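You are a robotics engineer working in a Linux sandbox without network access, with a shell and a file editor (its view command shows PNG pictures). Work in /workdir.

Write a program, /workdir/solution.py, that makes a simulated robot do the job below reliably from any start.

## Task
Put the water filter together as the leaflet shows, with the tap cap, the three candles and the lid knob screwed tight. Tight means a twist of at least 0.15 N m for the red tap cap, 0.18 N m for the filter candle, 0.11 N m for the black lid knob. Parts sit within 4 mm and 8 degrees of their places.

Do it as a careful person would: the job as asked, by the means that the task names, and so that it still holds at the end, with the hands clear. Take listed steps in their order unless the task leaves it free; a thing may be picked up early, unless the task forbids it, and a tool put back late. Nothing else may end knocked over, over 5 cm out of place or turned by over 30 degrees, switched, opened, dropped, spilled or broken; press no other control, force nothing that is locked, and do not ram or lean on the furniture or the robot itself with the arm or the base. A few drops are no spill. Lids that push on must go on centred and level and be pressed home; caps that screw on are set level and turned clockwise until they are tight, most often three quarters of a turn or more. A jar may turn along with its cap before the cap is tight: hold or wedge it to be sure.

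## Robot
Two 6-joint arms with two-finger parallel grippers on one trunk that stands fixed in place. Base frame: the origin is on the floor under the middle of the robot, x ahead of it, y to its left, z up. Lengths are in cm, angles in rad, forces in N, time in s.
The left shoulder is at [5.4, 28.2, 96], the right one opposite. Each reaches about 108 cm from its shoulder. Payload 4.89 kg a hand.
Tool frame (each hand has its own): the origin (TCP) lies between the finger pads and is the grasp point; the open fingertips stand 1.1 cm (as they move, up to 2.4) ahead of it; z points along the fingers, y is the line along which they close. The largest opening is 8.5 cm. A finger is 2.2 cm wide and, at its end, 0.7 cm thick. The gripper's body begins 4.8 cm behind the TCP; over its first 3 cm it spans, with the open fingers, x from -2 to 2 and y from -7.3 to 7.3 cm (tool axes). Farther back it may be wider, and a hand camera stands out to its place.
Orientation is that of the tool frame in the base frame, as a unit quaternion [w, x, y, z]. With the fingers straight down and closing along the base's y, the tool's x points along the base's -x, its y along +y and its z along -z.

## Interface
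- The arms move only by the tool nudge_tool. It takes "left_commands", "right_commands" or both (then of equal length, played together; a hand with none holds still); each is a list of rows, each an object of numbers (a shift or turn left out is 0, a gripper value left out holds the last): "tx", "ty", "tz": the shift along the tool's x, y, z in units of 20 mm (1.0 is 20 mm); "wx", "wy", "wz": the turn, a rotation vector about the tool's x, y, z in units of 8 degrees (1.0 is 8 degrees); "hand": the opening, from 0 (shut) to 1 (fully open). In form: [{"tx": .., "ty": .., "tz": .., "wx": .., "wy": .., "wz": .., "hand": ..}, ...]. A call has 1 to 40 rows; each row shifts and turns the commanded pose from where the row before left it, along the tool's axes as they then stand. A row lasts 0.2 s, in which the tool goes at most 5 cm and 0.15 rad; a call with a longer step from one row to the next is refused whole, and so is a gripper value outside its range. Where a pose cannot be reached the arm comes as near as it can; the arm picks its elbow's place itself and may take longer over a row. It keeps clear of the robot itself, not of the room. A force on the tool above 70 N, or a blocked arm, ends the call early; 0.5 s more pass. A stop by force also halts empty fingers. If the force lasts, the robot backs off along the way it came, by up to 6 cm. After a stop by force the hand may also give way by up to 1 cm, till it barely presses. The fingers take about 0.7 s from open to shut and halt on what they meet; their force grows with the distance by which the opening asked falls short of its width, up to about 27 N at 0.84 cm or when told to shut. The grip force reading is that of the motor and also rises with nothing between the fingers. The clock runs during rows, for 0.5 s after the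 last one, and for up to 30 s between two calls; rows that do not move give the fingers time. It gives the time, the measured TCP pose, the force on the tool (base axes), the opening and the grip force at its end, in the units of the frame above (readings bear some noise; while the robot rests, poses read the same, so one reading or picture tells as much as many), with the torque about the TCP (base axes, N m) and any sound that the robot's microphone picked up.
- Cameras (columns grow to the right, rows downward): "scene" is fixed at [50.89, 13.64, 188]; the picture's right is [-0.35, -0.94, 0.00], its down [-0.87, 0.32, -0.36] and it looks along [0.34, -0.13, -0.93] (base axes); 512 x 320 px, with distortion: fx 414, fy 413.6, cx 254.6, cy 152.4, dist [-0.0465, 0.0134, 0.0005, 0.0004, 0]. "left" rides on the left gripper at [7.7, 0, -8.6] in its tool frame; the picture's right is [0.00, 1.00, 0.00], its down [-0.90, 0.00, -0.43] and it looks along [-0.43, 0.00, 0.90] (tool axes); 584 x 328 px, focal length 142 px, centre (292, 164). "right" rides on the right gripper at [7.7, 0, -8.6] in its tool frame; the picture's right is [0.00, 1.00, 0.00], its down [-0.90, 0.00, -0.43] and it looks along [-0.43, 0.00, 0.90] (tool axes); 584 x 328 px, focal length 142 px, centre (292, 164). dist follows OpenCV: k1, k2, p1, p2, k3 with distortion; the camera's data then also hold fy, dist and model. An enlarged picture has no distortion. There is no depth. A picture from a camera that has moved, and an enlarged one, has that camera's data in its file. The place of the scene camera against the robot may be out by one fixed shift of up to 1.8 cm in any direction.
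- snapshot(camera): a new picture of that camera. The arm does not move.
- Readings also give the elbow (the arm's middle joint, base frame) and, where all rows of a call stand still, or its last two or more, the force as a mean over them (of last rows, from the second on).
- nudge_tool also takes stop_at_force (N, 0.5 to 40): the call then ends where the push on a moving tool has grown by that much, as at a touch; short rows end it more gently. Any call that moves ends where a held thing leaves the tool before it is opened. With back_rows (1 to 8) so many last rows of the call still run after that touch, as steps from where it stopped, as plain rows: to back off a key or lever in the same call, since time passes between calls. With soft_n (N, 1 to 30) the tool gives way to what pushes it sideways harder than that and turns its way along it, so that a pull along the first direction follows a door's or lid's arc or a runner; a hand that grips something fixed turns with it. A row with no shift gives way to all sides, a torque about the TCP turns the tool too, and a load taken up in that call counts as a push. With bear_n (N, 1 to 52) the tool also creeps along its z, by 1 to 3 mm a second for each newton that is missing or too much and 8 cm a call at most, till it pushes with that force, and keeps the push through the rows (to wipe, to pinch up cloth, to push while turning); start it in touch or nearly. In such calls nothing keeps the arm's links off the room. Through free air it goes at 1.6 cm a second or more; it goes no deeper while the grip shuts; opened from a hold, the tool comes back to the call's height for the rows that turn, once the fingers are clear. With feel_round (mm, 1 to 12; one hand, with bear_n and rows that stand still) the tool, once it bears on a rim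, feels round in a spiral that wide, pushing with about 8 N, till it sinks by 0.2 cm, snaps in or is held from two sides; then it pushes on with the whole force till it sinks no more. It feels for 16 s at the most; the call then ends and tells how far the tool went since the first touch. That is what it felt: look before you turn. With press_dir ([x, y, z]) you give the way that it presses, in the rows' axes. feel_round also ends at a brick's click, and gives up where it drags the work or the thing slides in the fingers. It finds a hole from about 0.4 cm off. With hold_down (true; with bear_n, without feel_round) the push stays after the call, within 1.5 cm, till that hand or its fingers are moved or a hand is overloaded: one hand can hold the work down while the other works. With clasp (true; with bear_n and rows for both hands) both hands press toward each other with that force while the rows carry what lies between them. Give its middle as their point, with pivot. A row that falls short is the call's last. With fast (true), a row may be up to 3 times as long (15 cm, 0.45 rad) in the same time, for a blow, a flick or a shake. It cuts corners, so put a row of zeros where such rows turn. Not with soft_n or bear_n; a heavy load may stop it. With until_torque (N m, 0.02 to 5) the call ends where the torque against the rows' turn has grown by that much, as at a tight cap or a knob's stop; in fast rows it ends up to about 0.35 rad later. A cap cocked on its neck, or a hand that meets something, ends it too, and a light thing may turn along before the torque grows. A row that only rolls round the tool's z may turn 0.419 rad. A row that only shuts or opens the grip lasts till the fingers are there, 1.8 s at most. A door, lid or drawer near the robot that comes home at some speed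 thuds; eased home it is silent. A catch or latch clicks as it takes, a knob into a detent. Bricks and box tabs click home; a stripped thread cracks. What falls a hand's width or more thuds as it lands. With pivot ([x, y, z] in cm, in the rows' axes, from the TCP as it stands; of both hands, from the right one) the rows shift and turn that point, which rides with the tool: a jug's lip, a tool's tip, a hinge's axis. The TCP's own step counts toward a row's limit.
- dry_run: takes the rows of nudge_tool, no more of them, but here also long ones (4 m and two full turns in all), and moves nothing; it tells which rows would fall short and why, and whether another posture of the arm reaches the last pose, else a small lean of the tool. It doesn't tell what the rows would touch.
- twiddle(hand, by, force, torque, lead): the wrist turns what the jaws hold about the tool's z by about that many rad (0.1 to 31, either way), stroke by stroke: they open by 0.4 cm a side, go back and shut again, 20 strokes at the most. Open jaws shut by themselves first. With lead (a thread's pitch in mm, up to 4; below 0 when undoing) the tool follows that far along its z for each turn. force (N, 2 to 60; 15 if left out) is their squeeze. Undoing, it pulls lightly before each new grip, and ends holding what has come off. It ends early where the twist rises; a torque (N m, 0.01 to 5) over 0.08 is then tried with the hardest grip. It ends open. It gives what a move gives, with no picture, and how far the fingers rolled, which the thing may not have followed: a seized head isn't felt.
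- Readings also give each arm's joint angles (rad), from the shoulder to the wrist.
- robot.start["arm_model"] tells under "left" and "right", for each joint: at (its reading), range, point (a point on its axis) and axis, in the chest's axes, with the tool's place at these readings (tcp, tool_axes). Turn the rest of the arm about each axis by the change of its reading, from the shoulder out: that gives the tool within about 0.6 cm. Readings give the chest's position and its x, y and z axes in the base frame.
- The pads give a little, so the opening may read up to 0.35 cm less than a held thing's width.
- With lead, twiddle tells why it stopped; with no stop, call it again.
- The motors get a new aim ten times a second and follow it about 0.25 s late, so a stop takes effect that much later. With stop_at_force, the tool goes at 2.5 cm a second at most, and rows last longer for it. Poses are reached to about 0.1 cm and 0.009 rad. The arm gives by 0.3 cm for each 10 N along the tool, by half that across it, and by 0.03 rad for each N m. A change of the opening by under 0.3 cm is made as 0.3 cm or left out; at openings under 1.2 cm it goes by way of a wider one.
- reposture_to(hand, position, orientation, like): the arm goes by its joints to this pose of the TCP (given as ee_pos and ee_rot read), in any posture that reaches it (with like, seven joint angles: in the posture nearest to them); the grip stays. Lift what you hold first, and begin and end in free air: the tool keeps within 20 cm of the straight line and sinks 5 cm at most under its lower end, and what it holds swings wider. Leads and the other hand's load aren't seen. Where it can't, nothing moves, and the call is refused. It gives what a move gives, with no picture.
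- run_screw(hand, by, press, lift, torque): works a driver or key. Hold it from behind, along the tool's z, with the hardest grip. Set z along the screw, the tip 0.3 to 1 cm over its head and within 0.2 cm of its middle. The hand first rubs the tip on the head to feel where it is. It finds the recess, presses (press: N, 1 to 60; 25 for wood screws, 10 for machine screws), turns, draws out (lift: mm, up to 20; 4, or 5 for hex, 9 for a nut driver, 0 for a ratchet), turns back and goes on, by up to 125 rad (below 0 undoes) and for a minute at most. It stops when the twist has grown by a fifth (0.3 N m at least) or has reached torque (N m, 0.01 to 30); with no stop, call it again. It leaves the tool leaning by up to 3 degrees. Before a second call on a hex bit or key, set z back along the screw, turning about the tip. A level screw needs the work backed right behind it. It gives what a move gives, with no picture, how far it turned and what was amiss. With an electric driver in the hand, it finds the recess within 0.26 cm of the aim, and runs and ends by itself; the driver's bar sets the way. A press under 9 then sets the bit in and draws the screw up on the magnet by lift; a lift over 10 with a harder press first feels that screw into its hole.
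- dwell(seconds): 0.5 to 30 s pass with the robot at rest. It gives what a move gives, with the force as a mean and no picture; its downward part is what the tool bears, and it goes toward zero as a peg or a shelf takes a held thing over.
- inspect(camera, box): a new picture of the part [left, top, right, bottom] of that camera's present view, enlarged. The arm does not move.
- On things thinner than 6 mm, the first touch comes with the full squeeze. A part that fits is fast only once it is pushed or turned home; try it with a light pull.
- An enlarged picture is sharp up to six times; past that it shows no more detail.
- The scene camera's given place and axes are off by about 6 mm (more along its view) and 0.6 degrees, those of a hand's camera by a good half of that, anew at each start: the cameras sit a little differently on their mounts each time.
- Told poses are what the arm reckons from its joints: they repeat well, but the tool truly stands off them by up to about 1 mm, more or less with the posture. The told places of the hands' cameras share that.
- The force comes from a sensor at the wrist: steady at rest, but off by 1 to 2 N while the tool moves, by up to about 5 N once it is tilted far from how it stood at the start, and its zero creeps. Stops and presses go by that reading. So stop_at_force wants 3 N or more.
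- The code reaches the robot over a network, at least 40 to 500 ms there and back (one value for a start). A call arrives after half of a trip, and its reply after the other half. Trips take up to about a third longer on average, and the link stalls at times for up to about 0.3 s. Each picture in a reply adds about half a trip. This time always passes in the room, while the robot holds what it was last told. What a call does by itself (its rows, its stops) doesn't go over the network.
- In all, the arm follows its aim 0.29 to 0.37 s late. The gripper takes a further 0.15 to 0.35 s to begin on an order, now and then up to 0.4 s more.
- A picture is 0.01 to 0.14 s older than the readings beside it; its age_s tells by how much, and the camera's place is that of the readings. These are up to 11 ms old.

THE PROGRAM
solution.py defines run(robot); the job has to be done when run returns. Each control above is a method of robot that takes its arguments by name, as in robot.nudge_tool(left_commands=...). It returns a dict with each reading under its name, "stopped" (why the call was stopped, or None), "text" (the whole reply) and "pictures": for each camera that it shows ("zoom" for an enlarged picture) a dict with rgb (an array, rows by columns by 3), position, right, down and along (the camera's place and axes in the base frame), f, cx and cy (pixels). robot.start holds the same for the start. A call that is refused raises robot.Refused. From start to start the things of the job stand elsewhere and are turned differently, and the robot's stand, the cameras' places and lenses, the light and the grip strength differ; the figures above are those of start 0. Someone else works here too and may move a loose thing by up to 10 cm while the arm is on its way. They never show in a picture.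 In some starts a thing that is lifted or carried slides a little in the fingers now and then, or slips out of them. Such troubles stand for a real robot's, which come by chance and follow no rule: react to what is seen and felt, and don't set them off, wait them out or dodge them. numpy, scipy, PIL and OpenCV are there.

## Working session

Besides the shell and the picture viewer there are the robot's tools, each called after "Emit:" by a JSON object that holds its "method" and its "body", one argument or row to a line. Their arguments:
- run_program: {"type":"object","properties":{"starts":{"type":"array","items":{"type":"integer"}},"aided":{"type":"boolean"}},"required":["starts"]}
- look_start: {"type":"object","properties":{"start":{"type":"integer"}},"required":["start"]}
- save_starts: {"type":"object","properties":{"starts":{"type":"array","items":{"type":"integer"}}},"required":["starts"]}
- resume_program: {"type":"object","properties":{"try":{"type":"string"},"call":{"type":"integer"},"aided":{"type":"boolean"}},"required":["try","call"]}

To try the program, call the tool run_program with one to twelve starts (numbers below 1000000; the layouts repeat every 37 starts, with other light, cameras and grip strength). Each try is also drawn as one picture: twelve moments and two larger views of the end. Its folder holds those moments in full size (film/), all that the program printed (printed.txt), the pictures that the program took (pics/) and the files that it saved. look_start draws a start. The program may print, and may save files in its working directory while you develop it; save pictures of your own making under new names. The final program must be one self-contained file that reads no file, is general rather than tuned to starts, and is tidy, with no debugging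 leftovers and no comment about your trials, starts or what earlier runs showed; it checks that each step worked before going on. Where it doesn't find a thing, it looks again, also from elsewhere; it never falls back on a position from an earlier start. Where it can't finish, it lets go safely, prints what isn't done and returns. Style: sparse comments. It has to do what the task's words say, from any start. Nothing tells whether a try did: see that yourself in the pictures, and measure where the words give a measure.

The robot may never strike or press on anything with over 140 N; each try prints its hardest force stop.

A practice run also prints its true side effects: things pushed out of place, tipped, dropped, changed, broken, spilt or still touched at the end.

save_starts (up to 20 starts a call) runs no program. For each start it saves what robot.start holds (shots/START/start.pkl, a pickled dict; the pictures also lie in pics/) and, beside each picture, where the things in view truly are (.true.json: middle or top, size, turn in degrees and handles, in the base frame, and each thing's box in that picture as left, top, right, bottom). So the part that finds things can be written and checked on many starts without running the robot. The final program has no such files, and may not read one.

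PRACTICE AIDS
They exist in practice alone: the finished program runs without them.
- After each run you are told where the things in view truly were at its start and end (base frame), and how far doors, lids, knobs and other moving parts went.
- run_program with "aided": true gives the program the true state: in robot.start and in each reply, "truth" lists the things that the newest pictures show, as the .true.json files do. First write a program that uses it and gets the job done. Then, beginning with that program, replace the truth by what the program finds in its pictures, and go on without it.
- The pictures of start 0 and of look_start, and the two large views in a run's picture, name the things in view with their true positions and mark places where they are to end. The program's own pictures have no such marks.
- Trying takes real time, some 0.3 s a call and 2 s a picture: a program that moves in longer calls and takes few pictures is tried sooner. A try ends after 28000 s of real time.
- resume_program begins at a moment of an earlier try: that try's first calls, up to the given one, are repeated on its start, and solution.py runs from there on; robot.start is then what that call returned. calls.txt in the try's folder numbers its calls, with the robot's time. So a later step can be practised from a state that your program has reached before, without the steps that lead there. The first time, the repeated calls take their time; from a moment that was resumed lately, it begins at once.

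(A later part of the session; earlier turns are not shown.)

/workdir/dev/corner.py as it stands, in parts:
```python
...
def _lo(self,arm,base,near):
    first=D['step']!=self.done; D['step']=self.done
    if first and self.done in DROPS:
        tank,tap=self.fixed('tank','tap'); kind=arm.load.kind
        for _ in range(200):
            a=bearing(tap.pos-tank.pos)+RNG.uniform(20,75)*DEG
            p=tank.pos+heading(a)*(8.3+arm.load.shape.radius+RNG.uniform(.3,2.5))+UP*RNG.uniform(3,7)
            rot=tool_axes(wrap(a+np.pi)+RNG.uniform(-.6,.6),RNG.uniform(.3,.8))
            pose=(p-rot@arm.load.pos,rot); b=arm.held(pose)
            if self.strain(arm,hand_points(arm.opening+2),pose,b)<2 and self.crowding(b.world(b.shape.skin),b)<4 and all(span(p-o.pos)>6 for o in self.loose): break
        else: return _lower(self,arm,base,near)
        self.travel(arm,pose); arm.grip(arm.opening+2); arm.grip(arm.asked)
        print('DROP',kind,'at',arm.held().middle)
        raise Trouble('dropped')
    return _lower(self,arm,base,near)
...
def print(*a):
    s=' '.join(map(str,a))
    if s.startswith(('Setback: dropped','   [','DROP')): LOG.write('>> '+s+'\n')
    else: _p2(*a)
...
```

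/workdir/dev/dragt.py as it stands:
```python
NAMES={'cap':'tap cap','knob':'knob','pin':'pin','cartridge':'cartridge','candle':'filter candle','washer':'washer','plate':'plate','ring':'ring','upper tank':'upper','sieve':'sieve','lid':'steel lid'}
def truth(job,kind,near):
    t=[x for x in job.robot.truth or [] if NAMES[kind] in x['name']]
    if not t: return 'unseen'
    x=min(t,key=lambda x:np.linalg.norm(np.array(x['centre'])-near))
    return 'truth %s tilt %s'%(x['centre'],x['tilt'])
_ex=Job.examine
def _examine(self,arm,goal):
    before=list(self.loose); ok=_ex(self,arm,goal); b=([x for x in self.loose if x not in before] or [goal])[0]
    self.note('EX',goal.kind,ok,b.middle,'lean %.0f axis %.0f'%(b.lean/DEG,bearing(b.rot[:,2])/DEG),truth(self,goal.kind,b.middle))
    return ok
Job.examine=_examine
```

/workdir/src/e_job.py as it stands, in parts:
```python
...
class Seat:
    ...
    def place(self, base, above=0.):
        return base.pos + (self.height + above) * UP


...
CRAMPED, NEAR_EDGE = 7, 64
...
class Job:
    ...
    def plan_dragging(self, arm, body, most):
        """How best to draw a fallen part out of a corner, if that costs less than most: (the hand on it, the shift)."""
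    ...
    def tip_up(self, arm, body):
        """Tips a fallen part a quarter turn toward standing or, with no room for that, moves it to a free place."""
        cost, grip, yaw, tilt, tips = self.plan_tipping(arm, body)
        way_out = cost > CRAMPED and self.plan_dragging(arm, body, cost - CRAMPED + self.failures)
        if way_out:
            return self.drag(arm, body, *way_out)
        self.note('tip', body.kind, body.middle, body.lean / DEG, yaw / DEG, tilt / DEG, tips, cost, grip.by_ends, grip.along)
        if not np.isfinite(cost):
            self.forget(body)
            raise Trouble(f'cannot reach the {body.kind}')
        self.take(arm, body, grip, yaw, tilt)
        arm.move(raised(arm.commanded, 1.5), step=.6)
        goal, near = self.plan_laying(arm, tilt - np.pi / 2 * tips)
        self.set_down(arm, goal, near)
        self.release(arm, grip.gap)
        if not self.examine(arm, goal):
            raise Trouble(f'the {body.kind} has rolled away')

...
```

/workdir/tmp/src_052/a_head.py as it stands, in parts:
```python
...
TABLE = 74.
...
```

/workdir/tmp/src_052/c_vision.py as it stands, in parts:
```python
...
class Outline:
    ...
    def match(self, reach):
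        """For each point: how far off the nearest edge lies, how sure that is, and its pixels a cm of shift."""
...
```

Emit:
{"method": "run_program", "body": {
  "starts": [2,7,21,24,26],
  "aided": false
}}

```text
start 2: the program ran to its end; ended at 712 s after 289 calls; force stops 0; side effects: none; picture: runs/058_start2/film.png
truly, at the start (base frame, cm): steel lower tank middle [83.3, -3.4, 80.2], turned -90.0 degrees; orange valve pin middle [62.9, -4.2, 75.7], turned -56.0 degrees; mineral cartridge middle [64.8, -24.1, 77.4], turned -66.0 degrees; candle plate middle [93.7, 18.5, 75.6], turned -100.0 degrees; black washer middle [103.7, 36.8, 75.5], turned -76.0 degrees; black washer middle [97.3, 35.3, 75.5], turned -76.0 degrees; black washer middle [91.0, 33.8, 75.5], turned -76.0 degrees; yellow sealing ring middle [75.9, 41.9, 74.4], turned -109.0 degrees; clear upper tank middle [71.4, -42.5, 79.0], turned -102.0 degrees; blue sieve middle [94.6, -23.4, 74.9], turned -91.0 degrees; steel lid middle [71.9, 15.4, 76.1], turned -92.0 degrees; red tap cap middle [66.8, -16.8, 75.5], turned -78.0 degrees; filter candle middle [81.9, -15.3, 77.6], turned -80.0 degrees; filter candle middle [77.4, -22.1, 77.6], turned -119.0 degrees; filter candle middle [74.5, -28.4, 77.6], turned -105.0 degrees; black lid knob middle [94.0, -37.2, 75.2], turned -61.0 degrees
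truly, at the end (base frame, cm): steel lower tank middle [83.1, -3.4, 80.2], turned -90.0 degrees; orange valve pin middle [73.7, -3.5, 80.3], turned -149.0 degrees; mineral cartridge middle [85.7, -3.3, 80.8], turned -47.0 degrees; candle plate middle [93.7, 18.5, 75.6], turned -100.0 degrees; black washer middle [103.7, 36.8, 75.5], turned -76.0 degrees; black washer middle [97.3, 35.3, 75.5], turned -76.0 degrees; black washer middle [91.0, 33.8, 75.5], turned -76.0 degrees; yellow sealing ring middle [75.9, 41.9, 74.4], turned -109.0 degrees; clear upper tank middle [71.4, -42.5, 79.0], turned -102.0 degrees; blue sieve middle [94.6, -23.4, 74.9], turned -91.0 degrees; steel lid middle [71.9, 15.4, 76.1], turned -92.0 degrees; red tap cap middle [73.7, -3.5, 81.0], turned 65.0 degrees; filter candle middle [81.9, -15.3, 77.6], turned -80.0 degrees; filter candle middle [77.4, -22.1, 77.6], turned -119.0 degrees; filter candle middle [74.5, -28.4, 77.6], turned -105.0 degrees; black lid knob middle [94.0, -37.2, 75.2], turned -61.0 degrees
The filter is put together.
real 725 cpu 88

start 7: the program ran to its end; ended at 718 s after 306 calls; force stops 0; side effects: none; picture: runs/058_start7/film.png
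truly, at the start (base frame, cm): steel lower tank middle [85.3, -3.0, 80.2], turned -96.0 degrees; orange valve pin middle [71.7, -14.5, 75.7], turned -98.0 degrees; mineral cartridge middle [65.2, -26.4, 77.4], turned -124.0 degrees; candle plate middle [94.6, 17.8, 75.6], turned -98.0 degrees; black washer middle [107.7, 32.2, 75.5], turned -105.0 degrees; black washer middle [101.4, 33.9, 75.5], turned -105.0 degrees; black washer middle [95.1, 35.5, 75.5], turned -105.0 degrees; yellow sealing ring middle [74.5, 38.6, 74.4], turned -109.0 degrees; clear upper tank middle [81.4, -48.5, 79.0], turned -98.0 degrees; blue sieve middle [96.5, -24.3, 74.9], turned -92.0 degrees; steel lid middle [69.6, 17.6, 76.1], turned -89.0 degrees; red tap cap middle [70.8, -5.9, 75.5], turned -90.0 degrees; filter candle middle [77.6, -15.9, 77.6], turned -88.0 degrees; filter candle middle [73.5, -25.2, 77.6], turned -82.0 degrees; filter candle middle [82.1, -32.4, 77.6], turned -88.0 degrees; black lid knob middle [87.9, -36.0, 75.2], turned -67.0 degrees
truly, at the end (base frame, cm): steel lower tank middle [85.2, -3.0, 80.2], turned -96.0 degrees; orange valve pin middle [75.8, -2.0, 80.3], turned 169.0 degrees; mineral cartridge middle [87.8, -3.2, 80.8], turned -137.0 degrees; candle plate middle [94.6, 17.8, 75.6], turned -98.0 degrees; black washer middle [107.7, 32.2, 75.5], turned -105.0 degrees; black washer middle [101.4, 33.9, 75.5], turned -105.0 degrees; black washer middle [95.1, 35.5, 75.5], turned -105.0 degrees; yellow sealing ring middle [74.5, 38.6, 74.4], turned -109.0 degrees; clear upper tank middle [81.4, -48.5, 79.0], turned -98.0 degrees; blue sieve middle [96.5, -24.3, 74.9], turned -92.0 degrees; steel lid middle [69.6, 17.6, 76.1], turned -89.0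 degrees; red tap cap middle [75.9, -1.9, 81.0], turned 125.0 degrees; filter candle middle [77.6, -15.9, 77.6], turned -88.0 degrees; filter candle middle [73.5, -25.2, 77.6], turned -82.0 degrees; filter candle middle [82.1, -32.4, 77.6], turned -88.0 degrees; black lid knob middle [87.9, -36.0, 75.2], turned -67.0 degrees
The filter is put together.
real 756 cpu 103

start 21: the program ran to its end; ended at 808 s after 358 calls; force stops 0; side effects: none; picture: runs/058_start21/film.png
truly, at the start (base frame, cm): steel lower tank middle [85.2, -2.8, 80.2], turned -85.0 degrees; orange valve pin middle [65.1, -15.0, 75.7], turned -62.0 degrees; mineral cartridge middle [63.7, -25.0, 77.4], turned -92.0 degrees; candle plate middle [94.9, 18.2, 75.6], turned -90.0 degrees; black washer middle [99.7, 37.9, 75.5], turned -67.0 degrees; black washer middle [93.7, 35.4, 75.5], turned -67.0 degrees; black washer middle [87.7, 32.9, 75.5], turned -67.0 degrees; yellow sealing ring middle [71.6, 38.0, 74.4], turned -105.0 degrees; clear upper tank middle [72.9, -44.7, 79.0], turned -126.0 degrees; blue sieve middle [93.7, -24.0, 74.9], turned -89.0 degrees; steel lid middle [73.9, 17.1, 76.1], turned -84.0 degrees; red tap cap middle [65.5, -4.6, 75.5], turned -67.0 degrees; filter candle middle [80.4, -16.5, 77.6], turned -107.0 degrees; filter candle middle [76.1, -24.7, 77.6], turned -88.0 degrees; filter candle middle [73.4, -17.1, 77.6], turned -88.0 degrees; black lid knob middle [93.8, -38.9, 75.2], turned -84.0 degrees
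truly, at the end (base frame, cm): steel lower tank middle [85.1, -2.9, 80.2], turned -85.0 degrees; orange valve pin middle [75.8, -3.7, 80.3], turned -127.0 degrees; mineral cartridge middle [87.7, -2.6, 80.8], turned -143.0 degrees; candle plate middle [94.9, 18.2, 75.6], turned -90.0 degrees; black washer middle [99.7, 37.9, 75.5], turned -67.0 degrees; black washer middle [93.7, 35.4, 75.5], turned -67.0 degrees; black washer middle [87.7, 32.9, 75.5], turned -67.0 degrees; yellow sealing ring middle [71.6, 38.0, 74.4], turned -105.0 degrees; clear upper tank middle [72.9, -44.7, 79.0], turned -126.0 degrees; blue sieve middle [93.7, -24.0, 74.9], turned -89.0 degrees; steel lid middle [73.9, 17.1, 76.1], turned -84.0 degrees; red tap cap middle [75.8, -3.7, 81.0], turned -96.0 degrees; filter candle middle [80.4, -16.5, 77.6], turned -107.0 degrees; filter candle middle [76.1, -24.7, 77.6], turned -88.0 degrees; filter candle middle [73.4, -17.6, 77.6], turned -87.0 degrees; black lid knob middle [93.8, -38.9, 75.2], turned -84.0 degrees
Setback: the hand met something on its way down.
The filter is put together.
real 955 cpu 124

start 24: the program ran to its end; ended at 889 s after 406 calls; force stops 0; side effects: none; picture: runs/058_start24/film.png
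truly, at the start (base frame, cm): steel lower tank middle [83.0, -2.0, 80.2], turned -88.0 degrees; orange valve pin middle [61.8, -7.3, 75.7], turned -69.0 degrees; mineral cartridge middle [70.2, -25.8, 77.4], turned -98.0 degrees; candle plate middle [100.1, 17.1, 75.6], turned -91.0 degrees; black washer middle [100.6, 38.9, 75.5], turned -66.0 degrees; black washer middle [94.7, 36.3, 75.5], turned -66.0 degrees; black washer middle [88.8, 33.6, 75.5], turned -66.0 degrees; yellow sealing ring middle [74.4, 39.1, 74.4], turned -97.0 degrees; clear upper tank middle [77.4, -42.4, 79.0], turned -85.0 degrees; blue sieve middle [91.7, -23.3, 74.9], turned -90.0 degrees; steel lid middle [79.6, 17.4, 76.1], turned -93.0 degrees; red tap cap middle [69.1, -17.5, 75.5], turned -85.0 degrees; filter candle middle [79.5, -15.8, 77.6], turned -110.0 degrees; filter candle middle [77.7, -23.5, 77.6], turned -117.0 degrees; filter candle middle [80.2, -29.7, 77.6], turned -83.0 degrees; black lid knob middle [94.8, -36.0, 75.2], turned -108.0 degrees
truly, at the end (base frame, cm): steel lower tank middle [83.0, -1.9, 80.2], turned -89.0 degrees; orange valve pin middle [73.5, -2.2, 80.3], turned 148.0 degrees; mineral cartridge middle [85.5, -1.8, 80.8], turned -144.0 degrees; candle plate middle [100.1, 17.1, 75.6], turned -91.0 degrees; black washer middle [100.6, 38.9, 75.5], turned -66.0 degrees; black washer middle [94.7, 36.3, 75.5], turned -66.0 degrees; black washer middle [88.8, 33.6, 75.5], turned -66.0 degrees; yellow sealing ring middle [74.4, 39.1, 74.4], turned -97.0 degrees; clear upper tank middle [77.4, -42.4, 79.0], turned -85.0 degrees; blue sieve middle [91.7, -23.3, 74.9], turned -90.0 degrees; steel lid middle [79.6, 17.4, 76.1], turned -93.0 degrees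; red tap cap middle [73.6, -2.1, 81.0], turned -33.0 degrees; filter candle middle [79.5, -15.8, 77.6], turned -110.0 degrees; filter candle middle [77.7, -23.5, 77.6], turned -117.0 degrees; filter candle middle [80.2, -29.7, 77.6], turned -83.0 degrees; black lid knob middle [94.8, -36.0, 75.2], turned -108.0 degrees
Setback: the tank is not where it was.
Setback: the cartridge does not go into its seat.
The filter is put together.
real 936 cpu 124

start 26: the program ran to its end; ended at 766 s after 328 calls; force stops 0; side effects: none; picture: runs/058_start26/film.png
truly, at the start (base frame, cm): steel lower tank middle [80.9, -2.7, 80.2], turned -86.0 degrees; orange valve pin middle [73.0, -15.7, 75.7], turned -104.0 degrees; mineral cartridge middle [73.5, -22.5, 77.4], turned -124.0 degrees; candle plate middle [103.5, 14.1, 75.6], turned -106.0 degrees; black washer middle [97.1, 32.8, 75.5], turned -88.0 degrees; black washer middle [90.6, 32.6, 75.5], turned -88.0 degrees; black washer middle [84.1, 32.3, 75.5], turned -88.0 degrees; yellow sealing ring middle [70.4, 35.7, 74.4], turned -85.0 degrees; clear upper tank middle [77.6, -42.3, 79.0], turned -92.0 degrees; blue sieve middle [94.8, -21.5, 74.9], turned -90.0 degrees; steel lid middle [71.5, 17.3, 76.1], turned -88.0 degrees; red tap cap middle [63.6, -17.1, 75.5], turned -92.0 degrees; filter candle middle [80.2, -16.8, 77.6], turned -83.0 degrees; filter candle middle [83.2, -23.5, 77.6], turned -87.0 degrees; filter candle middle [70.8, -30.1, 77.6], turned -68.0 degrees; black lid knob middle [89.1, -33.9, 75.2], turned -85.0 degrees
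truly, at the end (base frame, cm): steel lower tank middle [80.7, -2.8, 80.2], turned -87.0 degrees; orange valve pin middle [71.3, -3.3, 80.3], turned -156.0 degrees; mineral cartridge middle [83.3, -2.6, 80.8], turned -143.0 degrees; candle plate middle [103.5, 14.1, 75.6], turned -106.0 degrees; black washer middle [97.1, 32.8, 75.5], turned -88.0 degrees; black washer middle [90.6, 32.6, 75.5], turned -88.0 degrees; black washer middle [84.1, 32.3, 75.5], turned -88.0 degrees; yellow sealing ring middle [70.4, 35.7, 74.4], turned -85.0 degrees; clear upper tank middle [77.6, -42.3, 79.0], turned -92.0 degrees; blue sieve middle [94.8, -21.5, 74.9], turned -90.0 degrees; steel lid middle [71.5, 17.3, 76.1], turned -88.0 degrees; red tap cap middle [71.3, -3.4, 81.0], turned 28.0 degrees; filter candle middle [80.2, -16.8, 77.6], turned -83.0 degrees; filter candle middle [83.2, -23.5, 77.6], turned -87.0 degrees; filter candle middle [70.8, -30.1, 77.6], turned -68.0 degrees; black lid knob middle [89.1, -33.9, 75.2], turned -85.0 degrees
The filter is put together.
real 802 cpu 106
```

```bash
cd /workdir && for d in $(ls -d runs/058_*); do echo $d; grep -E "==|plandrag|dragged|EX|>>| tip " $d/log.txt | sed 's/ unseen//' | cut -c1-150; done
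```

```text
runs/058_start2
== step 0 pin call 32 t 76
>> DROP pin at [76.44 -9.5  81.71]
>> Setback: dropped.
57 EX pin True [ 73.72 -10.21  74.6 ] lean 90 axis 17
57 tip pin [ 73.72 -10.21  74.6 ] 90.00 17.42 35.00 True 0.02 False 0.00
75 EX pin True [66.03 -0.03 75.7 ] lean 0 axis 158
== step 1 cap call 96 t 214
>> DROP cap at [ 76.56 -10.34  80.8 ]
>> Setback: dropped.
122 EX cap True [ 76.8  -13.78  75.47] lean 90 axis 84
122 tip cap [ 76.8  -13.78  75.47] 89.94 -5.59 35.00 False 6.61 True 0.00
140 EX cap True [65.99 -8.96 75.48] lean 90 axis 150
140 tip cap [65.99 -8.96 75.48] 89.83 -29.51 35.00 True 0.05 False 0.00
158 EX cap True [65.96 -9.01 75.53] lean 0 axis 43
== step 2 cartridge call 235 t 591
>> DROP cartridge at [ 74.26 -12.42  80.51]
>> Setback: dropped.
259 EX cartridge True [ 75.65 -10.14  77.37] lean 0 axis 122
>> The filter is put together.
>> real 725 cpu 88
runs/058_start21
== step 0 pin call 32 t 67
>> DROP pin at [ 82.99 -11.91  81.94]
>> Setback: dropped.
65 EX pin True [ 75.52 -15.8   74.6 ] lean 90 axis 135
65 plandrag 28.78 None
65 tip pin [ 75.52 -15.8   74.6 ] 90.00 44.56 17.50 False 34.78 True 0.00
>> Setback: the hand met something on its way down.
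88 EX pin True [ 76.01 -15.34  74.6 ] lean 90 axis 135
88 plandrag 39.85 ([-4.22  4.27  0.  ] -80.00 22.92)
101 EX pin True [72.9 -6.6 74.6] lean 90 axis 113
101 tip pin [72.9 -6.6 74.6] 90.00 -66.95 -17.50 False 6.90 False -1.02
119 EX pin True [ 65.93 -15.01  74.6 ] lean 90 axis 161
119 tip pin [ 65.93 -15.01  74.6 ] 90.00 -18.60 35.00 True 0.02 False 0.00
137 EX pin True [ 65.97 -14.97  75.7 ] lean 0 axis 154
== step 1 cap call 158 t 354
>> DROP cap at [79.17 -8.74 81.6 ]
>> Setback: dropped.
186 EX cap True [ 71.53 -14.36  75.53] lean 180 axis 118
186 tip cap [ 71.53 -14.36  75.53] 179.73 -60.00 35.00 True 1.12 False 0.00
205 EX cap True [65.87 -6.   75.55] lean 90 axis -79
205 tip cap [65.87 -6.   75.55] 90.00 100.56 35.00 True 0.62 False 0.00
224 EX cap True [66.03 -6.03 75.53] lean 0 axis 54
== step 2 cartridge call 301 t 698
>> DROP cartridge at [74.97 -8.41 81.61]
>> Setback: dropped.
326 EX cartridge True [76.68 -7.92 77.38] lean 0 axis 81
>> The filter is put together.
>> real 955 cpu 124
runs/058_start24
== step 0 pin call 32 t 67
>> DROP pin at [76.79 -8.81 79.55]
>> Setback: dropped.
57 EX pin True [ 77.88 -12.24  74.73] lean 90 axis -16
57 plandrag 3.50 None
57 tip pin [ 77.88 -12.24  74.73] 90.22 -15.78 35.00 False 9.50 False -1.02
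77 EX pin True [66.1 -9.2 74.7] lean 91 axis 0
77 tip pin [66.1 -9.2 74.7] 90.52 0.40 35.00 True 0.00 False 0.00
95 EX pin True [66.03 -9.01 75.82] lean 0 axis 159
== step 1 cap call 117 t 236
>> DROP cap at [76.4  -7.9  80.47]
>> Setback: dropped.
144 EX cap True [73.64 -6.22 75.55] lean 90 axis -25
144 tip cap [73.64 -6.22 75.55] 90.00 65.42 17.50 False 6.57 True 0.00
164 EX cap True [ 68.98 -11.92  75.63] lean 87 axis -170
164 tip cap [ 68.98 -11.92  75.63] 86.99 9.65 35.00 True 0.01 False 0.00
182 EX cap True [ 69.02 -12.02  75.67] lean 0 axis -10
== step 2 cartridge call 259 t 584
>> DROP cartridge at [73.61 -7.93 81.78]
>> Setback: dropped.
284 EX cartridge True [75.28 -5.8  77.38] lean 0 axis 90
>> Setback: the tank is not where it was.
322 EX cartridge True [75.21 -5.86 77.38] lean 0 axis 69
>> Setback: the cartridge does not go into its seat.
375 EX cartridge True [75.13 -5.97 77.38] lean 0 axis 69
>> The filter is put together.
>> real 936 cpu 124
runs/058_start26
== step 0 pin call 32 t 69
>> DROP pin at [ 75.22 -10.05  79.77]
>> Setback: dropped.
58 EX pin True [ 72.41 -18.47  74.6 ] lean 90 axis 31
58 plandrag 1.11 None
58 tip pin [ 72.41 -18.47  74.6 ] 90.00 -59.16 17.50 False 7.11 True 0.00
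77 EX pin True [65.97 -8.99 74.6 ] lean 90 axis 10
77 tip pin [65.97 -8.99 74.6 ] 90.00 10.11 35.00 True 0.01 False 0.00
95 EX pin True [66.11 -9.08 75.7 ] lean 0 axis -52
== step 1 cap call 117 t 253
>> DROP cap at [ 74.82 -10.76  79.46]
>> Setback: dropped.
141 EX cap True [ 74.54 -11.88  75.53] lean 180 axis 12
141 tip cap [ 74.54 -11.88  75.53] 179.90 40.00 35.00 True 2.63 False 0.00
161 EX cap True [ 66.15 -11.64  75.48] lean 90 axis -20
161 tip cap [ 66.15 -11.64  75.48] 89.66 -19.93 0.00 False 5.02 False 0.00
179 EX cap True [ 65.96 -11.97  75.55] lean 90 axis 159
179 tip cap [ 65.96 -11.97  75.55] 90.00 -21.03 35.00 True 0.03 False 0.00
197 EX cap True [ 66.12 -11.92  75.52] lean 0 axis -118
== step 2 cartridge call 274 t 658
>> DROP cartridge at [71.95 -9.76 84.08]
>> Setback: dropped.
298 EX cartridge True [71.46 -9.74 77.38] lean 0 axis 158
>> The filter is put together.
>> real 802 cpu 106
runs/058_start7
== step 0 pin call 32 t 70
>> DROP pin at [ 80.56 -10.84  82.16]
>> Setback: dropped.
57 EX pin True [ 64.48 -13.66  74.6 ] lean 90 axis 99
57 tip pin [ 64.48 -13.66  74.6 ] 90.00 -80.56 35.00 True 0.40 False 0.00
75 EX pin True [ 65.99 -14.96  75.78] lean 0 axis 103
== step 1 cap call 97 t 208
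>> DROP cap at [76.48 -8.56 80.51]
>> Setback: dropped.
123 EX cap True [78.81 -8.39 75.53] lean 180 axis -147
123 plandrag 3.03 ([-5.01 -3.3   0.  ] 20.00 22.92)
129 dragged [-5.01 -3.34 -0.62] [-0.1  1.3  0.4]
137 EX cap True [ 74.44 -11.4   75.53] lean 180 axis -172
137 tip cap [ 74.44 -11.4   75.53] 179.66 -20.00 35.00 True 0.92 False 0.00
155 EX cap True [66.5  -6.01 75.55] lean 90 axis 100
155 tip cap [66.5  -6.01 75.55] 90.00 -80.46 35.00 True 0.39 False 0.00
173 EX cap True [66.01 -5.93 75.62] lean 0 axis 28
== step 2 cartridge call 250 t 604
>> DROP cartridge at [75.56 -7.25 81.14]
>> Setback: dropped.
274 EX cartridge True [77.29 -6.82 77.38] lean 0 axis 32
>> The filter is put together.
>> real 756 cpu 103
```

```bash
cd /workdir && sed -n '/^284 EX/,$p' runs/058_start24/log.txt | grep -v -E "around|sightings|examine" | cut -c1-170; for s in 2 7 21 26; do grep -E "plan cartridge" runs/058_start$s/log.txt; done
```

```text
284 EX cartridge True [75.28 -5.8  77.38] lean 0 axis 90 unseen
286 measure tank [85.52 -1.9  74.  ] lean 0.0 0.76 1.00 [ 0.   -0.01 -0.  ]
286 plan cartridge 27.05 [68. 28. 50.] 0
290 measure cartridge [75.31 -5.68 74.  ] lean 0.0 0.86 1.00 [0.03 0.12 0.  ]
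293 measure cartridge [75.35 -5.57 74.  ] lean 0.0 0.50 1.00 [0.05 0.11 0.  ]
294 width 4.44 41.0
296 load cartridge [75.29 -5.71 75.51] lean 1.3 0.73 0.82 [ 0.07 -0.01 -0.17]
300 load cartridge [86.69 -1.21 80.84] lean 4.8 0.55 0.27 [-1.14 -0.    0.81]
302 measure tank [85.58 -1.84 74.  ] lean 0.0 0.46 0.63 [0.06 0.06 0.  ]
305 load cartridge [84.46 -2.4  82.58] lean 3.6 0.64 0.46 [ 1.02  0.01 -0.78]
307 measure tank [85.61 -1.83 74.  ] lean 0.0 0.32 0.93 [0.03 0.01 0.  ]
>> Setback: the tank is not where it was.
322 EX cartridge True [75.21 -5.86 77.38] lean 0 axis 69 unseen
324 measure tank [85.52 -1.91 74.  ] lean 0.0 0.73 1.00 [-0.07 -0.07 -0.  ]
324 plan cartridge 24.86 [68. 48. 50.] 0
327 measure cartridge [75.27 -5.67 74.  ] lean 0.0 0.82 1.00 [0.06 0.18 0.  ]
330 measure cartridge [75.27 -5.65 74.  ] lean 0.0 0.52 1.00 [0.01 0.03 0.  ]
331 width 4.44 41.8
333 load cartridge [75.19 -5.75 75.56] lean 1.3 0.72 0.82 [ 0.07 -0.   -0.14]
337 load cartridge [85.75 -1.75 80.65] lean 3.4 0.71 0.24 [-0.24 -0.    0.05]
339 measure tank [85.58 -1.81 74.  ] lean 0.0 0.40 0.66 [0.06 0.1  0.  ]
343 load cartridge [85.51 -1.94 82.02] lean 2.7 0.62 0.44 [ 0.17  0.   -0.06]
345 measure tank [85.55 -1.83 74.  ] lean 0.0 0.40 0.93 [-0.03 -0.02  0.  ]
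349 load cartridge [85.59 -1.78 82.42] lean 0.2 0.57 0.44 [ 0.04  0.   -0.09]
351 measure tank [85.55 -1.82 74.  ] lean 0.0 0.39 0.93 [ 0.    0.01 -0.  ]
355 load cartridge [85.39 -1.98 82.49] lean 0.1 0.62 0.44 [ 0.04  0.   -0.07]
357 measure tank [85.57 -1.84 74.  ] lean 0.0 0.44 0.93 [ 0.02 -0.02  0.  ]
>> Setback: the cartridge does not go into its seat.
375 EX cartridge True [75.13 -5.97 77.38] lean 0 axis 69 unseen
377 measure tank [85.53 -1.9  74.  ] lean 0.0 0.79 1.00 [-0.04 -0.06 -0.  ]
377 plan cartridge 19.22 [ 68. -22.  35.] 0
380 measure cartridge [75.13 -5.91 74.  ] lean 0.0 0.80 1.00 [0.   0.06 0.  ]
383 measure cartridge [75.16 -5.84 74.  ] lean 0.0 0.77 1.00 [0.03 0.08 0.  ]
384 width 4.44 41.6
386 load cartridge [75.17 -5.89 75.57] lean 0.4 0.81 0.82 [ 0.06 -0.   -0.09]
390 load cartridge [85.58 -1.88 80.57] lean 0.5 0.59 0.50 [-0.    0.   -0.06]
392 measure tank [85.62 -1.92 74.  ] lean 0.0 0.57 0.79 [ 0.1  -0.02  0.  ]
394 over [-0.01 -0.03  1.43]
395 down 4 [ 0.04 -0.01  0.22]
405 measure cartridge [85.51 -1.8  77.44] lean 0.6 0.65 0.87 [-0.15  0.03  0.04]
405 seated cartridge [-0.12  0.12  0.04] 0.61
>> The filter is put together.
>> real 936 cpu 124
237 plan cartridge 0.26 [ 4. 17.  5.] 0
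261 plan cartridge 0.41 [55. 17.  5.] 0
252 plan cartridge 0.26 [ 2. 17.  5.] 0
276 plan cartridge 6.17 [57. 17. 10.] 0
303 plan cartridge 0.26 [ 3. 17.  5.] 0
328 plan cartridge 2.80 [66. 17. 10.] 0
276 plan cartridge 0.00 [ 5. 18.  0.] 0
300 plan cartridge 0.08 [46. 18.  0.] 0
```

```bash
cd /workdir && python3 - <<'E'
def sub(path,a,b):
    s=open(path).read(); assert s.count(a)==1,(path,a,s.count(a)); open(path,'w').write(s.replace(a,b))
sub('src/e_job.py','''        way_out = cost > CRAMPED and self.plan_dragging(arm, body, cost - CRAMPED + self.failures)
''','''        cornered = cost > CRAMPED and body.ground == TABLE
        way_out = cornered and self.plan_dragging(arm, body, cost - CRAMPED + self.failures)
''')
sub('src/e_job.py','''        """Tips a fallen part a quarter turn toward standing or, with no room for that, moves it to a free place."""''',
'''        """Tips a fallen part a quarter turn toward standing or, with no room for that, gets it to a freer place."""''')
E
sed -e 's/^DROPS=.*/DROPS=(2,7,9,14)/' -e 's/RNG.uniform(3,7)/RNG.uniform(7,12)/' dev/corner.py > dev/corner2.py
./build.sh dev/full.py dev/dragt.py dev/corner2.py
```

```text
(no output)
```

Emit:
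{"method": "run_program", "body": {
  "starts": [22,23,27,29],
  "aided": false
}}

```text
start 22: the program ran to its end; ended at 1648 s after 777 calls; force stops 0; side effects: none; picture: runs/059_start22/film.png
truly, at the start (base frame, cm): steel lower tank middle [80.7, -2.9, 80.2], turned -92.0 degrees; orange valve pin middle [67.3, -3.3, 75.7], turned -80.0 degrees; mineral cartridge middle [73.1, -25.6, 77.4], turned -114.0 degrees; candle plate middle [95.4, 17.4, 75.6], turned -85.0 degrees; black washer middle [101.5, 32.2, 75.5], turned -108.0 degrees; black washer middle [95.3, 34.2, 75.5], turned -108.0 degrees; black washer middle [89.1, 36.2, 75.5], turned -108.0 degrees; yellow sealing ring middle [72.1, 37.1, 74.4], turned -112.0 degrees; clear upper tank middle [71.7, -46.5, 79.0], turned -79.0 degrees; blue sieve middle [96.6, -21.3, 74.9], turned -87.0 degrees; steel lid middle [70.2, 16.1, 76.1], turned -90.0 degrees; red tap cap middle [64.5, -18.7, 75.5], turned -71.0 degrees; filter candle middle [81.3, -16.0, 77.6], turned -65.0 degrees; filter candle middle [79.8, -22.8, 77.6], turned -89.0 degrees; filter candle middle [82.7, -32.1, 77.6], turned -86.0 degrees; black lid knob middle [90.4, -33.6, 75.2], turned -52.0 degrees
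truly, at the end (base frame, cm): steel lower tank middle [80.6, -2.8, 80.2], turned -93.0 degrees; orange valve pin middle [71.2, -2.3, 80.3], turned -83.0 degrees; mineral cartridge middle [83.2, -2.9, 80.8], turned -84.0 degrees; candle plate middle [83.3, -2.9, 87.3], turned -95.0 degrees; black washer middle [81.5, 0.7, 87.2], turned -158.0 degrees; black washer middle [81.0, -6.1, 87.2], turned 157.0 degrees; black washer middle [87.3, -3.2, 87.2], turned -99.0 degrees; yellow sealing ring middle [83.2, -2.9, 87.4], turned 148.0 degrees; clear upper tank middle [83.3, -3.0, 92.9], turned -66.0 degrees; blue sieve middle [83.2, -3.0, 97.4], turned -77.0 degrees; steel lid middle [83.1, -3.0, 99.7], turned -111.0 degrees; red tap cap middle [71.2, -2.3, 81.0], turned -70.0 degrees; filter candle middle [87.2, -3.3, 91.1], turned -51.0 degrees; filter candle middle [81.0, -6.2, 91.1], turned -104.0 degrees; filter candle middle [81.6, 0.7, 91.1], turned -27.0 degrees; black lid knob middle [83.1, -3.0, 101.7], turned 48.0 degrees
The filter is put together.
real 2409 cpu 127

start 23: the program ran to its end; ended at 1849 s after 808 calls; force stops 0; side effects: none; picture: runs/059_start23/film.png
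truly, at the start (base frame, cm): steel lower tank middle [83.0, -1.9, 80.2], turned -88.0 degrees; orange valve pin middle [68.4, -1.4, 75.7], turned -83.0 degrees; mineral cartridge middle [66.4, -27.6, 77.4], turned -96.0 degrees; candle plate middle [93.6, 19.7, 75.6], turned -85.0 degrees; black washer middle [98.0, 34.1, 75.5], turned -118.0 degrees; black washer middle [92.3, 37.2, 75.5], turned -118.0 degrees; black washer middle [86.5, 40.3, 75.5], turned -118.0 degrees; yellow sealing ring middle [71.9, 40.0, 74.4], turned -100.0 degrees; clear upper tank middle [74.3, -45.3, 79.0], turned -105.0 degrees; blue sieve middle [93.3, -21.9, 74.9], turned -80.0 degrees; steel lid middle [69.4, 16.3, 76.1], turned -93.0 degrees; red tap cap middle [66.5, -15.9, 75.5], turned -74.0 degrees; filter candle middle [78.7, -17.5, 77.6], turned -89.0 degrees; filter candle middle [79.8, -24.5, 77.6], turned -80.0 degrees; filter candle middle [73.5, -29.7, 77.6], turned -101.0 degrees; black lid knob middle [96.6, -38.8, 75.2], turned -113.0 degrees
truly, at the end (base frame, cm): steel lower tank middle [82.6, -1.9, 80.2], turned -89.0 degrees; orange valve pin middle [73.2, -2.1, 80.3], turned -86.0 degrees; mineral cartridge middle [85.2, -1.7, 80.8], turned -50.0 degrees; candle plate middle [85.3, -1.8, 87.3], turned -90.0 degrees; black washer middle [83.2, 1.7, 87.2], turned -156.0 degrees; black washer middle [83.2, -5.3, 87.2], turned 171.0 degrees; yellow sealing ring middle [85.2, -1.8, 87.4], turned 160.0 degrees; clear upper tank middle [85.2, -1.8, 92.9], turned -113.0 degrees; blue sieve middle [85.1, -1.8, 97.4], turned -72.0 degrees; steel lid middle [85.0, -1.8, 99.7], turned -106.0 degrees; red tap cap middle [73.2, -2.1, 81.0], turned -93.0 degrees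; filter candle middle [89.3, -1.8, 91.1], turned -41.0 degrees; filter candle middle [83.3, 1.7, 91.1], turned -16.0 degrees; filter candle middle [83.3, -5.3, 91.1], turned 113.0 degrees; black lid knob middle [85.0, -1.8, 101.7], turned -129.0 degrees
Setback: the fingers do not stand round the cartridge.
The filter is put together.
real 2584 cpu 150

start 27: the program ran to its end; ended at 748 s after 342 calls; force stops 0; side effects: none; picture: runs/059_start27/film.png
truly, at the start (base frame, cm): steel lower tank middle [86.5, -3.6, 80.2], turned -89.0 degrees; orange valve pin middle [67.4, -15.1, 75.7], turned -73.0 degrees; mineral cartridge middle [73.2, -30.5, 77.4], turned -78.0 degrees; candle plate middle [93.7, 17.5, 75.6], turned -71.0 degrees; black washer middle [98.9, 37.7, 75.5], turned -82.0 degrees; black washer middle [92.5, 36.8, 75.5], turned -82.0 degrees; black washer middle [86.0, 35.9, 75.5], turned -82.0 degrees; yellow sealing ring middle [68.7, 37.0, 74.4], turned -90.0 degrees; clear upper tank middle [79.4, -48.4, 79.0], turned -99.0 degrees; blue sieve middle [94.8, -21.5, 74.9], turned -90.0 degrees; steel lid middle [70.3, 15.0, 76.1], turned -82.0 degrees; red tap cap middle [68.4, -5.3, 75.5], turned -102.0 degrees; filter candle middle [78.4, -17.1, 77.6], turned -78.0 degrees; filter candle middle [83.5, -24.1, 77.6], turned -92.0 degrees; filter candle middle [66.6, -23.8, 77.6], turned -77.0 degrees; black lid knob middle [94.4, -38.0, 75.2], turned -79.0 degrees
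truly, at the end (base frame, cm): steel lower tank middle [94.0, -4.1, 80.2], turned -88.0 degrees; orange valve pin middle [84.7, -4.3, 80.3], turned -81.0 degrees; mineral cartridge middle [96.6, -4.1, 80.8], turned -100.0 degrees; candle plate middle [96.6, -4.1, 87.3], turned -83.0 degrees; black washer middle [94.1, -0.9, 87.2], turned -138.0 degrees; black washer middle [95.1, -7.8, 87.2], turned -162.0 degrees; black washer middle [100.7, -3.6, 87.2], turned -108.0 degrees; yellow sealing ring middle [68.7, 37.0, 74.4], turned -90.0 degrees; clear upper tank middle [79.4, -48.4, 79.0], turned -99.0 degrees; blue sieve middle [94.8, -21.5, 74.9], turned -90.0 degrees; steel lid middle [70.3, 15.0, 76.1], turned -82.0 degrees; red tap cap middle [84.6, -4.4, 81.0], turned -118.0 degrees; filter candle middle [78.4, -17.1, 77.6], turned -78.0 degrees; filter candle middle [83.5, -24.1, 77.6], turned -92.0 degrees; filter candle middle [66.6, -23.8, 77.6], turned -77.0 degrees; black lid knob middle [94.4, -38.0, 75.2], turned -79.0 degrees
Setback: cannot reach the candle.
Setback: cannot reach the candle.
Setback: cannot reach the candle.
Setback: cannot reach the candle.
Setback: cannot reach the candle.
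Stopped: cannot reach the candle. Not done: candle, candle, candle, ring, upper tank, sieve, lid, knob.
real 769 cpu 124

start 29: the program ran to its end; ended at 2146 s after 853 calls; force stops 0; side effects: none; picture: runs/059_start29/film.png
truly, at the start (base frame, cm): steel lower tank middle [80.7, -2.3, 80.2], turned -95.0 degrees; orange valve pin middle [61.7, 1.6, 75.7], turned -109.0 degrees; mineral cartridge middle [64.6, -25.8, 77.4], turned -101.0 degrees; candle plate middle [90.2, 18.6, 75.6], turned -91.0 degrees; black washer middle [105.0, 32.4, 75.5], turned -109.0 degrees; black washer middle [98.8, 34.6, 75.5], turned -109.0 degrees; black washer middle [92.7, 36.7, 75.5], turned -109.0 degrees; yellow sealing ring middle [74.8, 40.8, 74.4], turned -111.0 degrees; clear upper tank middle [70.9, -42.5, 79.0], turned -97.0 degrees; blue sieve middle [93.7, -24.0, 74.9], turned -96.0 degrees; steel lid middle [71.0, 17.1, 76.1], turned -84.0 degrees; red tap cap middle [68.5, -15.1, 75.5], turned -78.0 degrees; filter candle middle [81.4, -15.7, 77.6], turned -89.0 degrees; filter candle middle [73.3, -23.7, 77.6], turned -60.0 degrees; filter candle middle [80.9, -27.6, 77.6], turned -86.0 degrees; black lid knob middle [93.0, -39.9, 75.2], turned -83.0 degrees
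truly, at the end (base frame, cm): steel lower tank middle [80.5, -2.3, 80.2], turned -96.0 degrees; orange valve pin middle [71.1, -1.5, 80.3], turned -114.0 degrees; mineral cartridge middle [83.0, -2.5, 80.8], turned -111.0 degrees; candle plate middle [83.1, -2.6, 87.3], turned -96.0 degrees; black washer middle [81.4, 1.1, 87.2], turned -155.0 degrees; black washer middle [80.7, -5.9, 87.2], turned -50.0 degrees; black washer middle [87.1, -3.0, 87.2], turned -97.0 degrees; yellow sealing ring middle [83.0, -2.5, 87.4], turned 146.0 degrees; clear upper tank middle [83.0, -2.6, 92.9], turned -87.0 degrees; blue sieve middle [82.9, -2.6, 97.4], turned -82.0 degrees; steel lid middle [83.0, -2.6, 99.7], turned -103.0 degrees; red tap cap middle [71.1, -1.4, 81.0], turned -72.0 degrees; filter candle middle [81.5, 1.1, 91.1], turned -72.0 degrees; filter candle middle [80.8, -5.8, 91.1], turned 179.0 degrees; filter candle middle [87.1, -3.0, 91.1], turned -29.0 degrees; black lid knob middle [83.0, -2.6, 101.7], turned -132.0 degrees
The filter is put together.
real 2852 cpu 177
```

```bash
cd /workdir && for d in $(ls -d runs/059_*); do echo $d; grep -E "plandrag|dragged|EX|>>| tip " $d/log.txt | sed 's/ unseen//' | cut -c1-150; done
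```

```text
runs/059_start22
>> DROP cartridge at [ 73.84 -12.38  85.22]
>> Setback: dropped.
157 EX cartridge True [74.31 -9.53 77.37] lean 0 axis -171
>>    [299 nudge_tool] heard: thud
>> DROP candle at [ 72.56 -10.72  89.11]
>> Setback: dropped.
309 EX candle True [73.61 -9.46 77.6 ] lean 0 axis -177
>> DROP candle at [71.23 -8.89 86.72]
>> Setback: dropped.
493 EX candle True [ 68.45 -28.06  75.8 ] lean 90 axis -30
493 tip candle [ 68.45 -28.06  75.8 ] 90.00 150.21 35.00 True 2.41 False 0.00
513 EX candle True [ 69.19 -26.9   77.6 ] lean 0 axis 178
>>    [692 nudge_tool] heard: thud
>> DROP knob at [ 74.85 -10.35  84.77]
>> Setback: dropped.
702 EX knob False [93.84  0.39 75.6 ] lean 90 axis -49
706 EX knob True [ 74.11 -11.52  75.14] lean 2 axis -14
>> The filter is put together.
>> real 2409 cpu 127
runs/059_start23
>> Setback: the fingers do not stand round the cartridge.
150 EX cartridge True [ 66.43 -34.89  77.49] lean 0 axis 27
>> DROP cartridge at [ 76.34 -11.18  86.81]
>> Setback: dropped.
174 EX cartridge True [ 79.41 -10.35  77.49] lean 0 axis 30
>> DROP candle at [76.01 -9.29 87.17]
>> Setback: dropped.
326 EX candle True [76.95 -8.12 77.6 ] lean 0 axis 23
>> DROP candle at [74.93 -7.22 86.91]
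>> Setback: dropped.
508 EX candle True [ 75.15 -11.85  75.8 ] lean 90 axis -56
508 tip candle [ 75.15 -11.85  75.8 ] 90.00 34.03 17.50 False 6.38 True 0.00
525 EX candle True [ 71.97 -14.89  75.8 ] lean 90 axis -150
525 tip candle [ 71.97 -14.89  75.8 ] 90.00 30.43 35.00 True 0.06 False 0.00
543 EX candle True [ 72.01 -15.    77.71] lean 0 axis 129
>> DROP knob at [76.33 -8.63 84.39]
>> Setback: dropped.
733 EX knob True [70.88 -7.4  75.25] lean 0 axis 153
>> The filter is put together.
>> real 2584 cpu 150
runs/059_start27
>>    [151 nudge_tool] heard: thud
>> DROP cartridge at [ 87.13 -11.3   87.46]
>> Setback: dropped.
161 EX cartridge True [ 86.99 -10.06  77.38] lean 0 axis 85
>> Setback: cannot reach the candle.
300 EX candle True [ 66.74 -23.8   77.6 ] lean 0 axis 138
>> Setback: cannot reach the candle.
311 EX candle True [ 78.53 -17.12  77.6 ] lean 0 axis 139
>> Setback: cannot reach the candle.
322 EX candle True [ 83.65 -24.12  77.6 ] lean 0 axis 108
>> Setback: cannot reach the candle.
333 EX candle False [109.75 -15.21  75.8 ] lean 90 axis -176
337 EX candle True [ 66.74 -23.82  77.6 ] lean 0 axis 139
>> Setback: cannot reach the candle.
>> Stopped: cannot reach the candle. Not done: candle, candle, candle, ring, upper tank, sieve, lid, knob.
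>> real 769 cpu 124
runs/059_start29
>> DROP cartridge at [ 73.98 -10.79  84.82]
>> Setback: dropped.
156 EX cartridge True [ 76.16 -10.66  77.38] lean 0 axis 157
>>    [298 nudge_tool] heard: thud
>> DROP candle at [ 73.99 -10.39  89.42]
>> Setback: dropped.
308 EX candle True [ 63.   -22.71  75.8 ] lean 90 axis -64
467 tip candle [ 63.   -22.71  75.8 ] 90.00 -63.62 0.00 False 5.25 False 0.00
485 EX candle True [ 65.92 -23.9   75.8 ] lean 90 axis 160
485 tip candle [ 65.92 -23.9   75.8 ] 90.00 -20.46 35.00 True 0.03 False 0.00
504 EX candle True [ 66.07 -23.95  77.6 ] lean 0 axis 147
>>    [520 nudge_tool] heard: thud
>> DROP candle at [72.94 -9.49 87.62]
>> Setback: dropped.
532 EX candle True [ 62.39 -13.59  75.8 ] lean 90 axis 133
532 tip candle [ 62.39 -13.59  75.8 ] 90.00 -46.97 35.00 True 0.13 False 0.00
549 EX candle True [ 66.03 -11.91  77.6 ] lean 0 axis 159
>>    [728 nudge_tool] heard: thud
>> DROP knob at [72.42 -8.5  86.57]
>> Setback: dropped.
738 EX knob False [95.25  2.65 75.6 ] lean 90 axis -47
742 EX knob False [93.07  0.97 75.6 ] lean 90 axis 127
746 EX knob True [65.05  2.56 75.6 ] lean 90 axis -6
746 tip knob [65.05  2.56 75.6 ] 90.00 -6.34 0.00 False 5.00 False 0.00
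762 EX knob True [ 65.93 -11.99  75.6 ] lean 90 axis 159
762 tip knob [ 65.93 -11.99  75.6 ] 90.00 -21.22 35.00 True 0.03 False 0.00
778 EX knob True [ 66.02 -11.91  75.25] lean 0 axis -131
>> The filter is put together.
>> real 2852 cpu 177
```

```bash
cd /workdir && grep -E "==| filter | plan |Setback" runs/059_start27/log.txt | cut -c1-170 | head -40; python3 - <<'E'
import glob,re,numpy as np
n=0;moved=[]
for f in sorted(glob.glob('/workdir/runs/*/log.txt')):
    step='prep'; t=open(f).read()
    if ' filter ' not in t: continue
    n+=1
    for l in t.split('\n'):
        if l.startswith('== step'): step=l.split()[3]
        m=re.match(r'(\d+) filter (\D+) \[([^\]]*)\] \[\(([^,]*), array\(\[([^\]]*)\]',l)
        if m:
            a=np.array(m[3].split(),float); b=np.array(m[5].split(','),float)
            if np.hypot(*(a-b)[:2])>2: print(f.split('/')[-2],m[1],step,m[2],a[:2],'->',b[:2])
print(n)
E
```

```text
30 filter tank [89.17 -3.55 74.  ] [(0.63, array([89.13, -3.57, 74.  ])), (0.15, array([89.97, 13.01, 74.  ])), (0.12, array([84.81, -1.72, 74.  ])), (0.1, array([84.45, 
== step 0 pin call 32 t 73
36 filter tank [89.15 -3.58 74.  ] [(0.6, array([96.88, -4.  , 74.  ])), (0.16, array([101.53,  -2.07,  74.  ])), (0.14, array([102.33,  -1.66,  74.  ])), (0.13, array([8
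41 plan pin 1.50 [22. 17.  0.] 0
== step 1 cap call 61 t 118
63 plan cap 2.24 [20. 47. 20.] 0
== step 2 cartridge call 137 t 311
139 plan cartridge 2.29 [-2. 15. 25.] 0
>> Setback: dropped.
163 plan cartridge 2.66 [63. 15. 25.] 0
== step 3 plate call 192 t 422
198 plan plate 2.08 [ 3. -8. 30.] 1
== step 4 washer call 220 t 466
223 plan washer 8.41 [  8. -18.  40.] 0
== step 5 washer call 243 t 500
246 plan washer 12.16 [  8. -72.  45.] 0
== step 6 washer call 266 t 536
269 plan washer 5.10 [  8. -48.  25.] 0
== step 7 candle call 288 t 571
>> Setback: cannot reach the candle.
>> Setback: cannot reach the candle.
>> Setback: cannot reach the candle.
>> Setback: cannot reach the candle.
>> Setback: cannot reach the candle.
035_start12 697 prep plate [85.41 -3.73] -> [82.87 -4.12]
037_start3 30 prep tank [84.71 -3.31] -> [76.84 -5.46]
042_start3 36 pin tank [84.58 -3.29] -> [91.19 -0.78]
051_start162 36 pin tank [89.   -1.58] -> [79.08 -1.17]
059_start27 36 pin tank [89.15 -3.58] -> [96.88 -4.  ]
120
```

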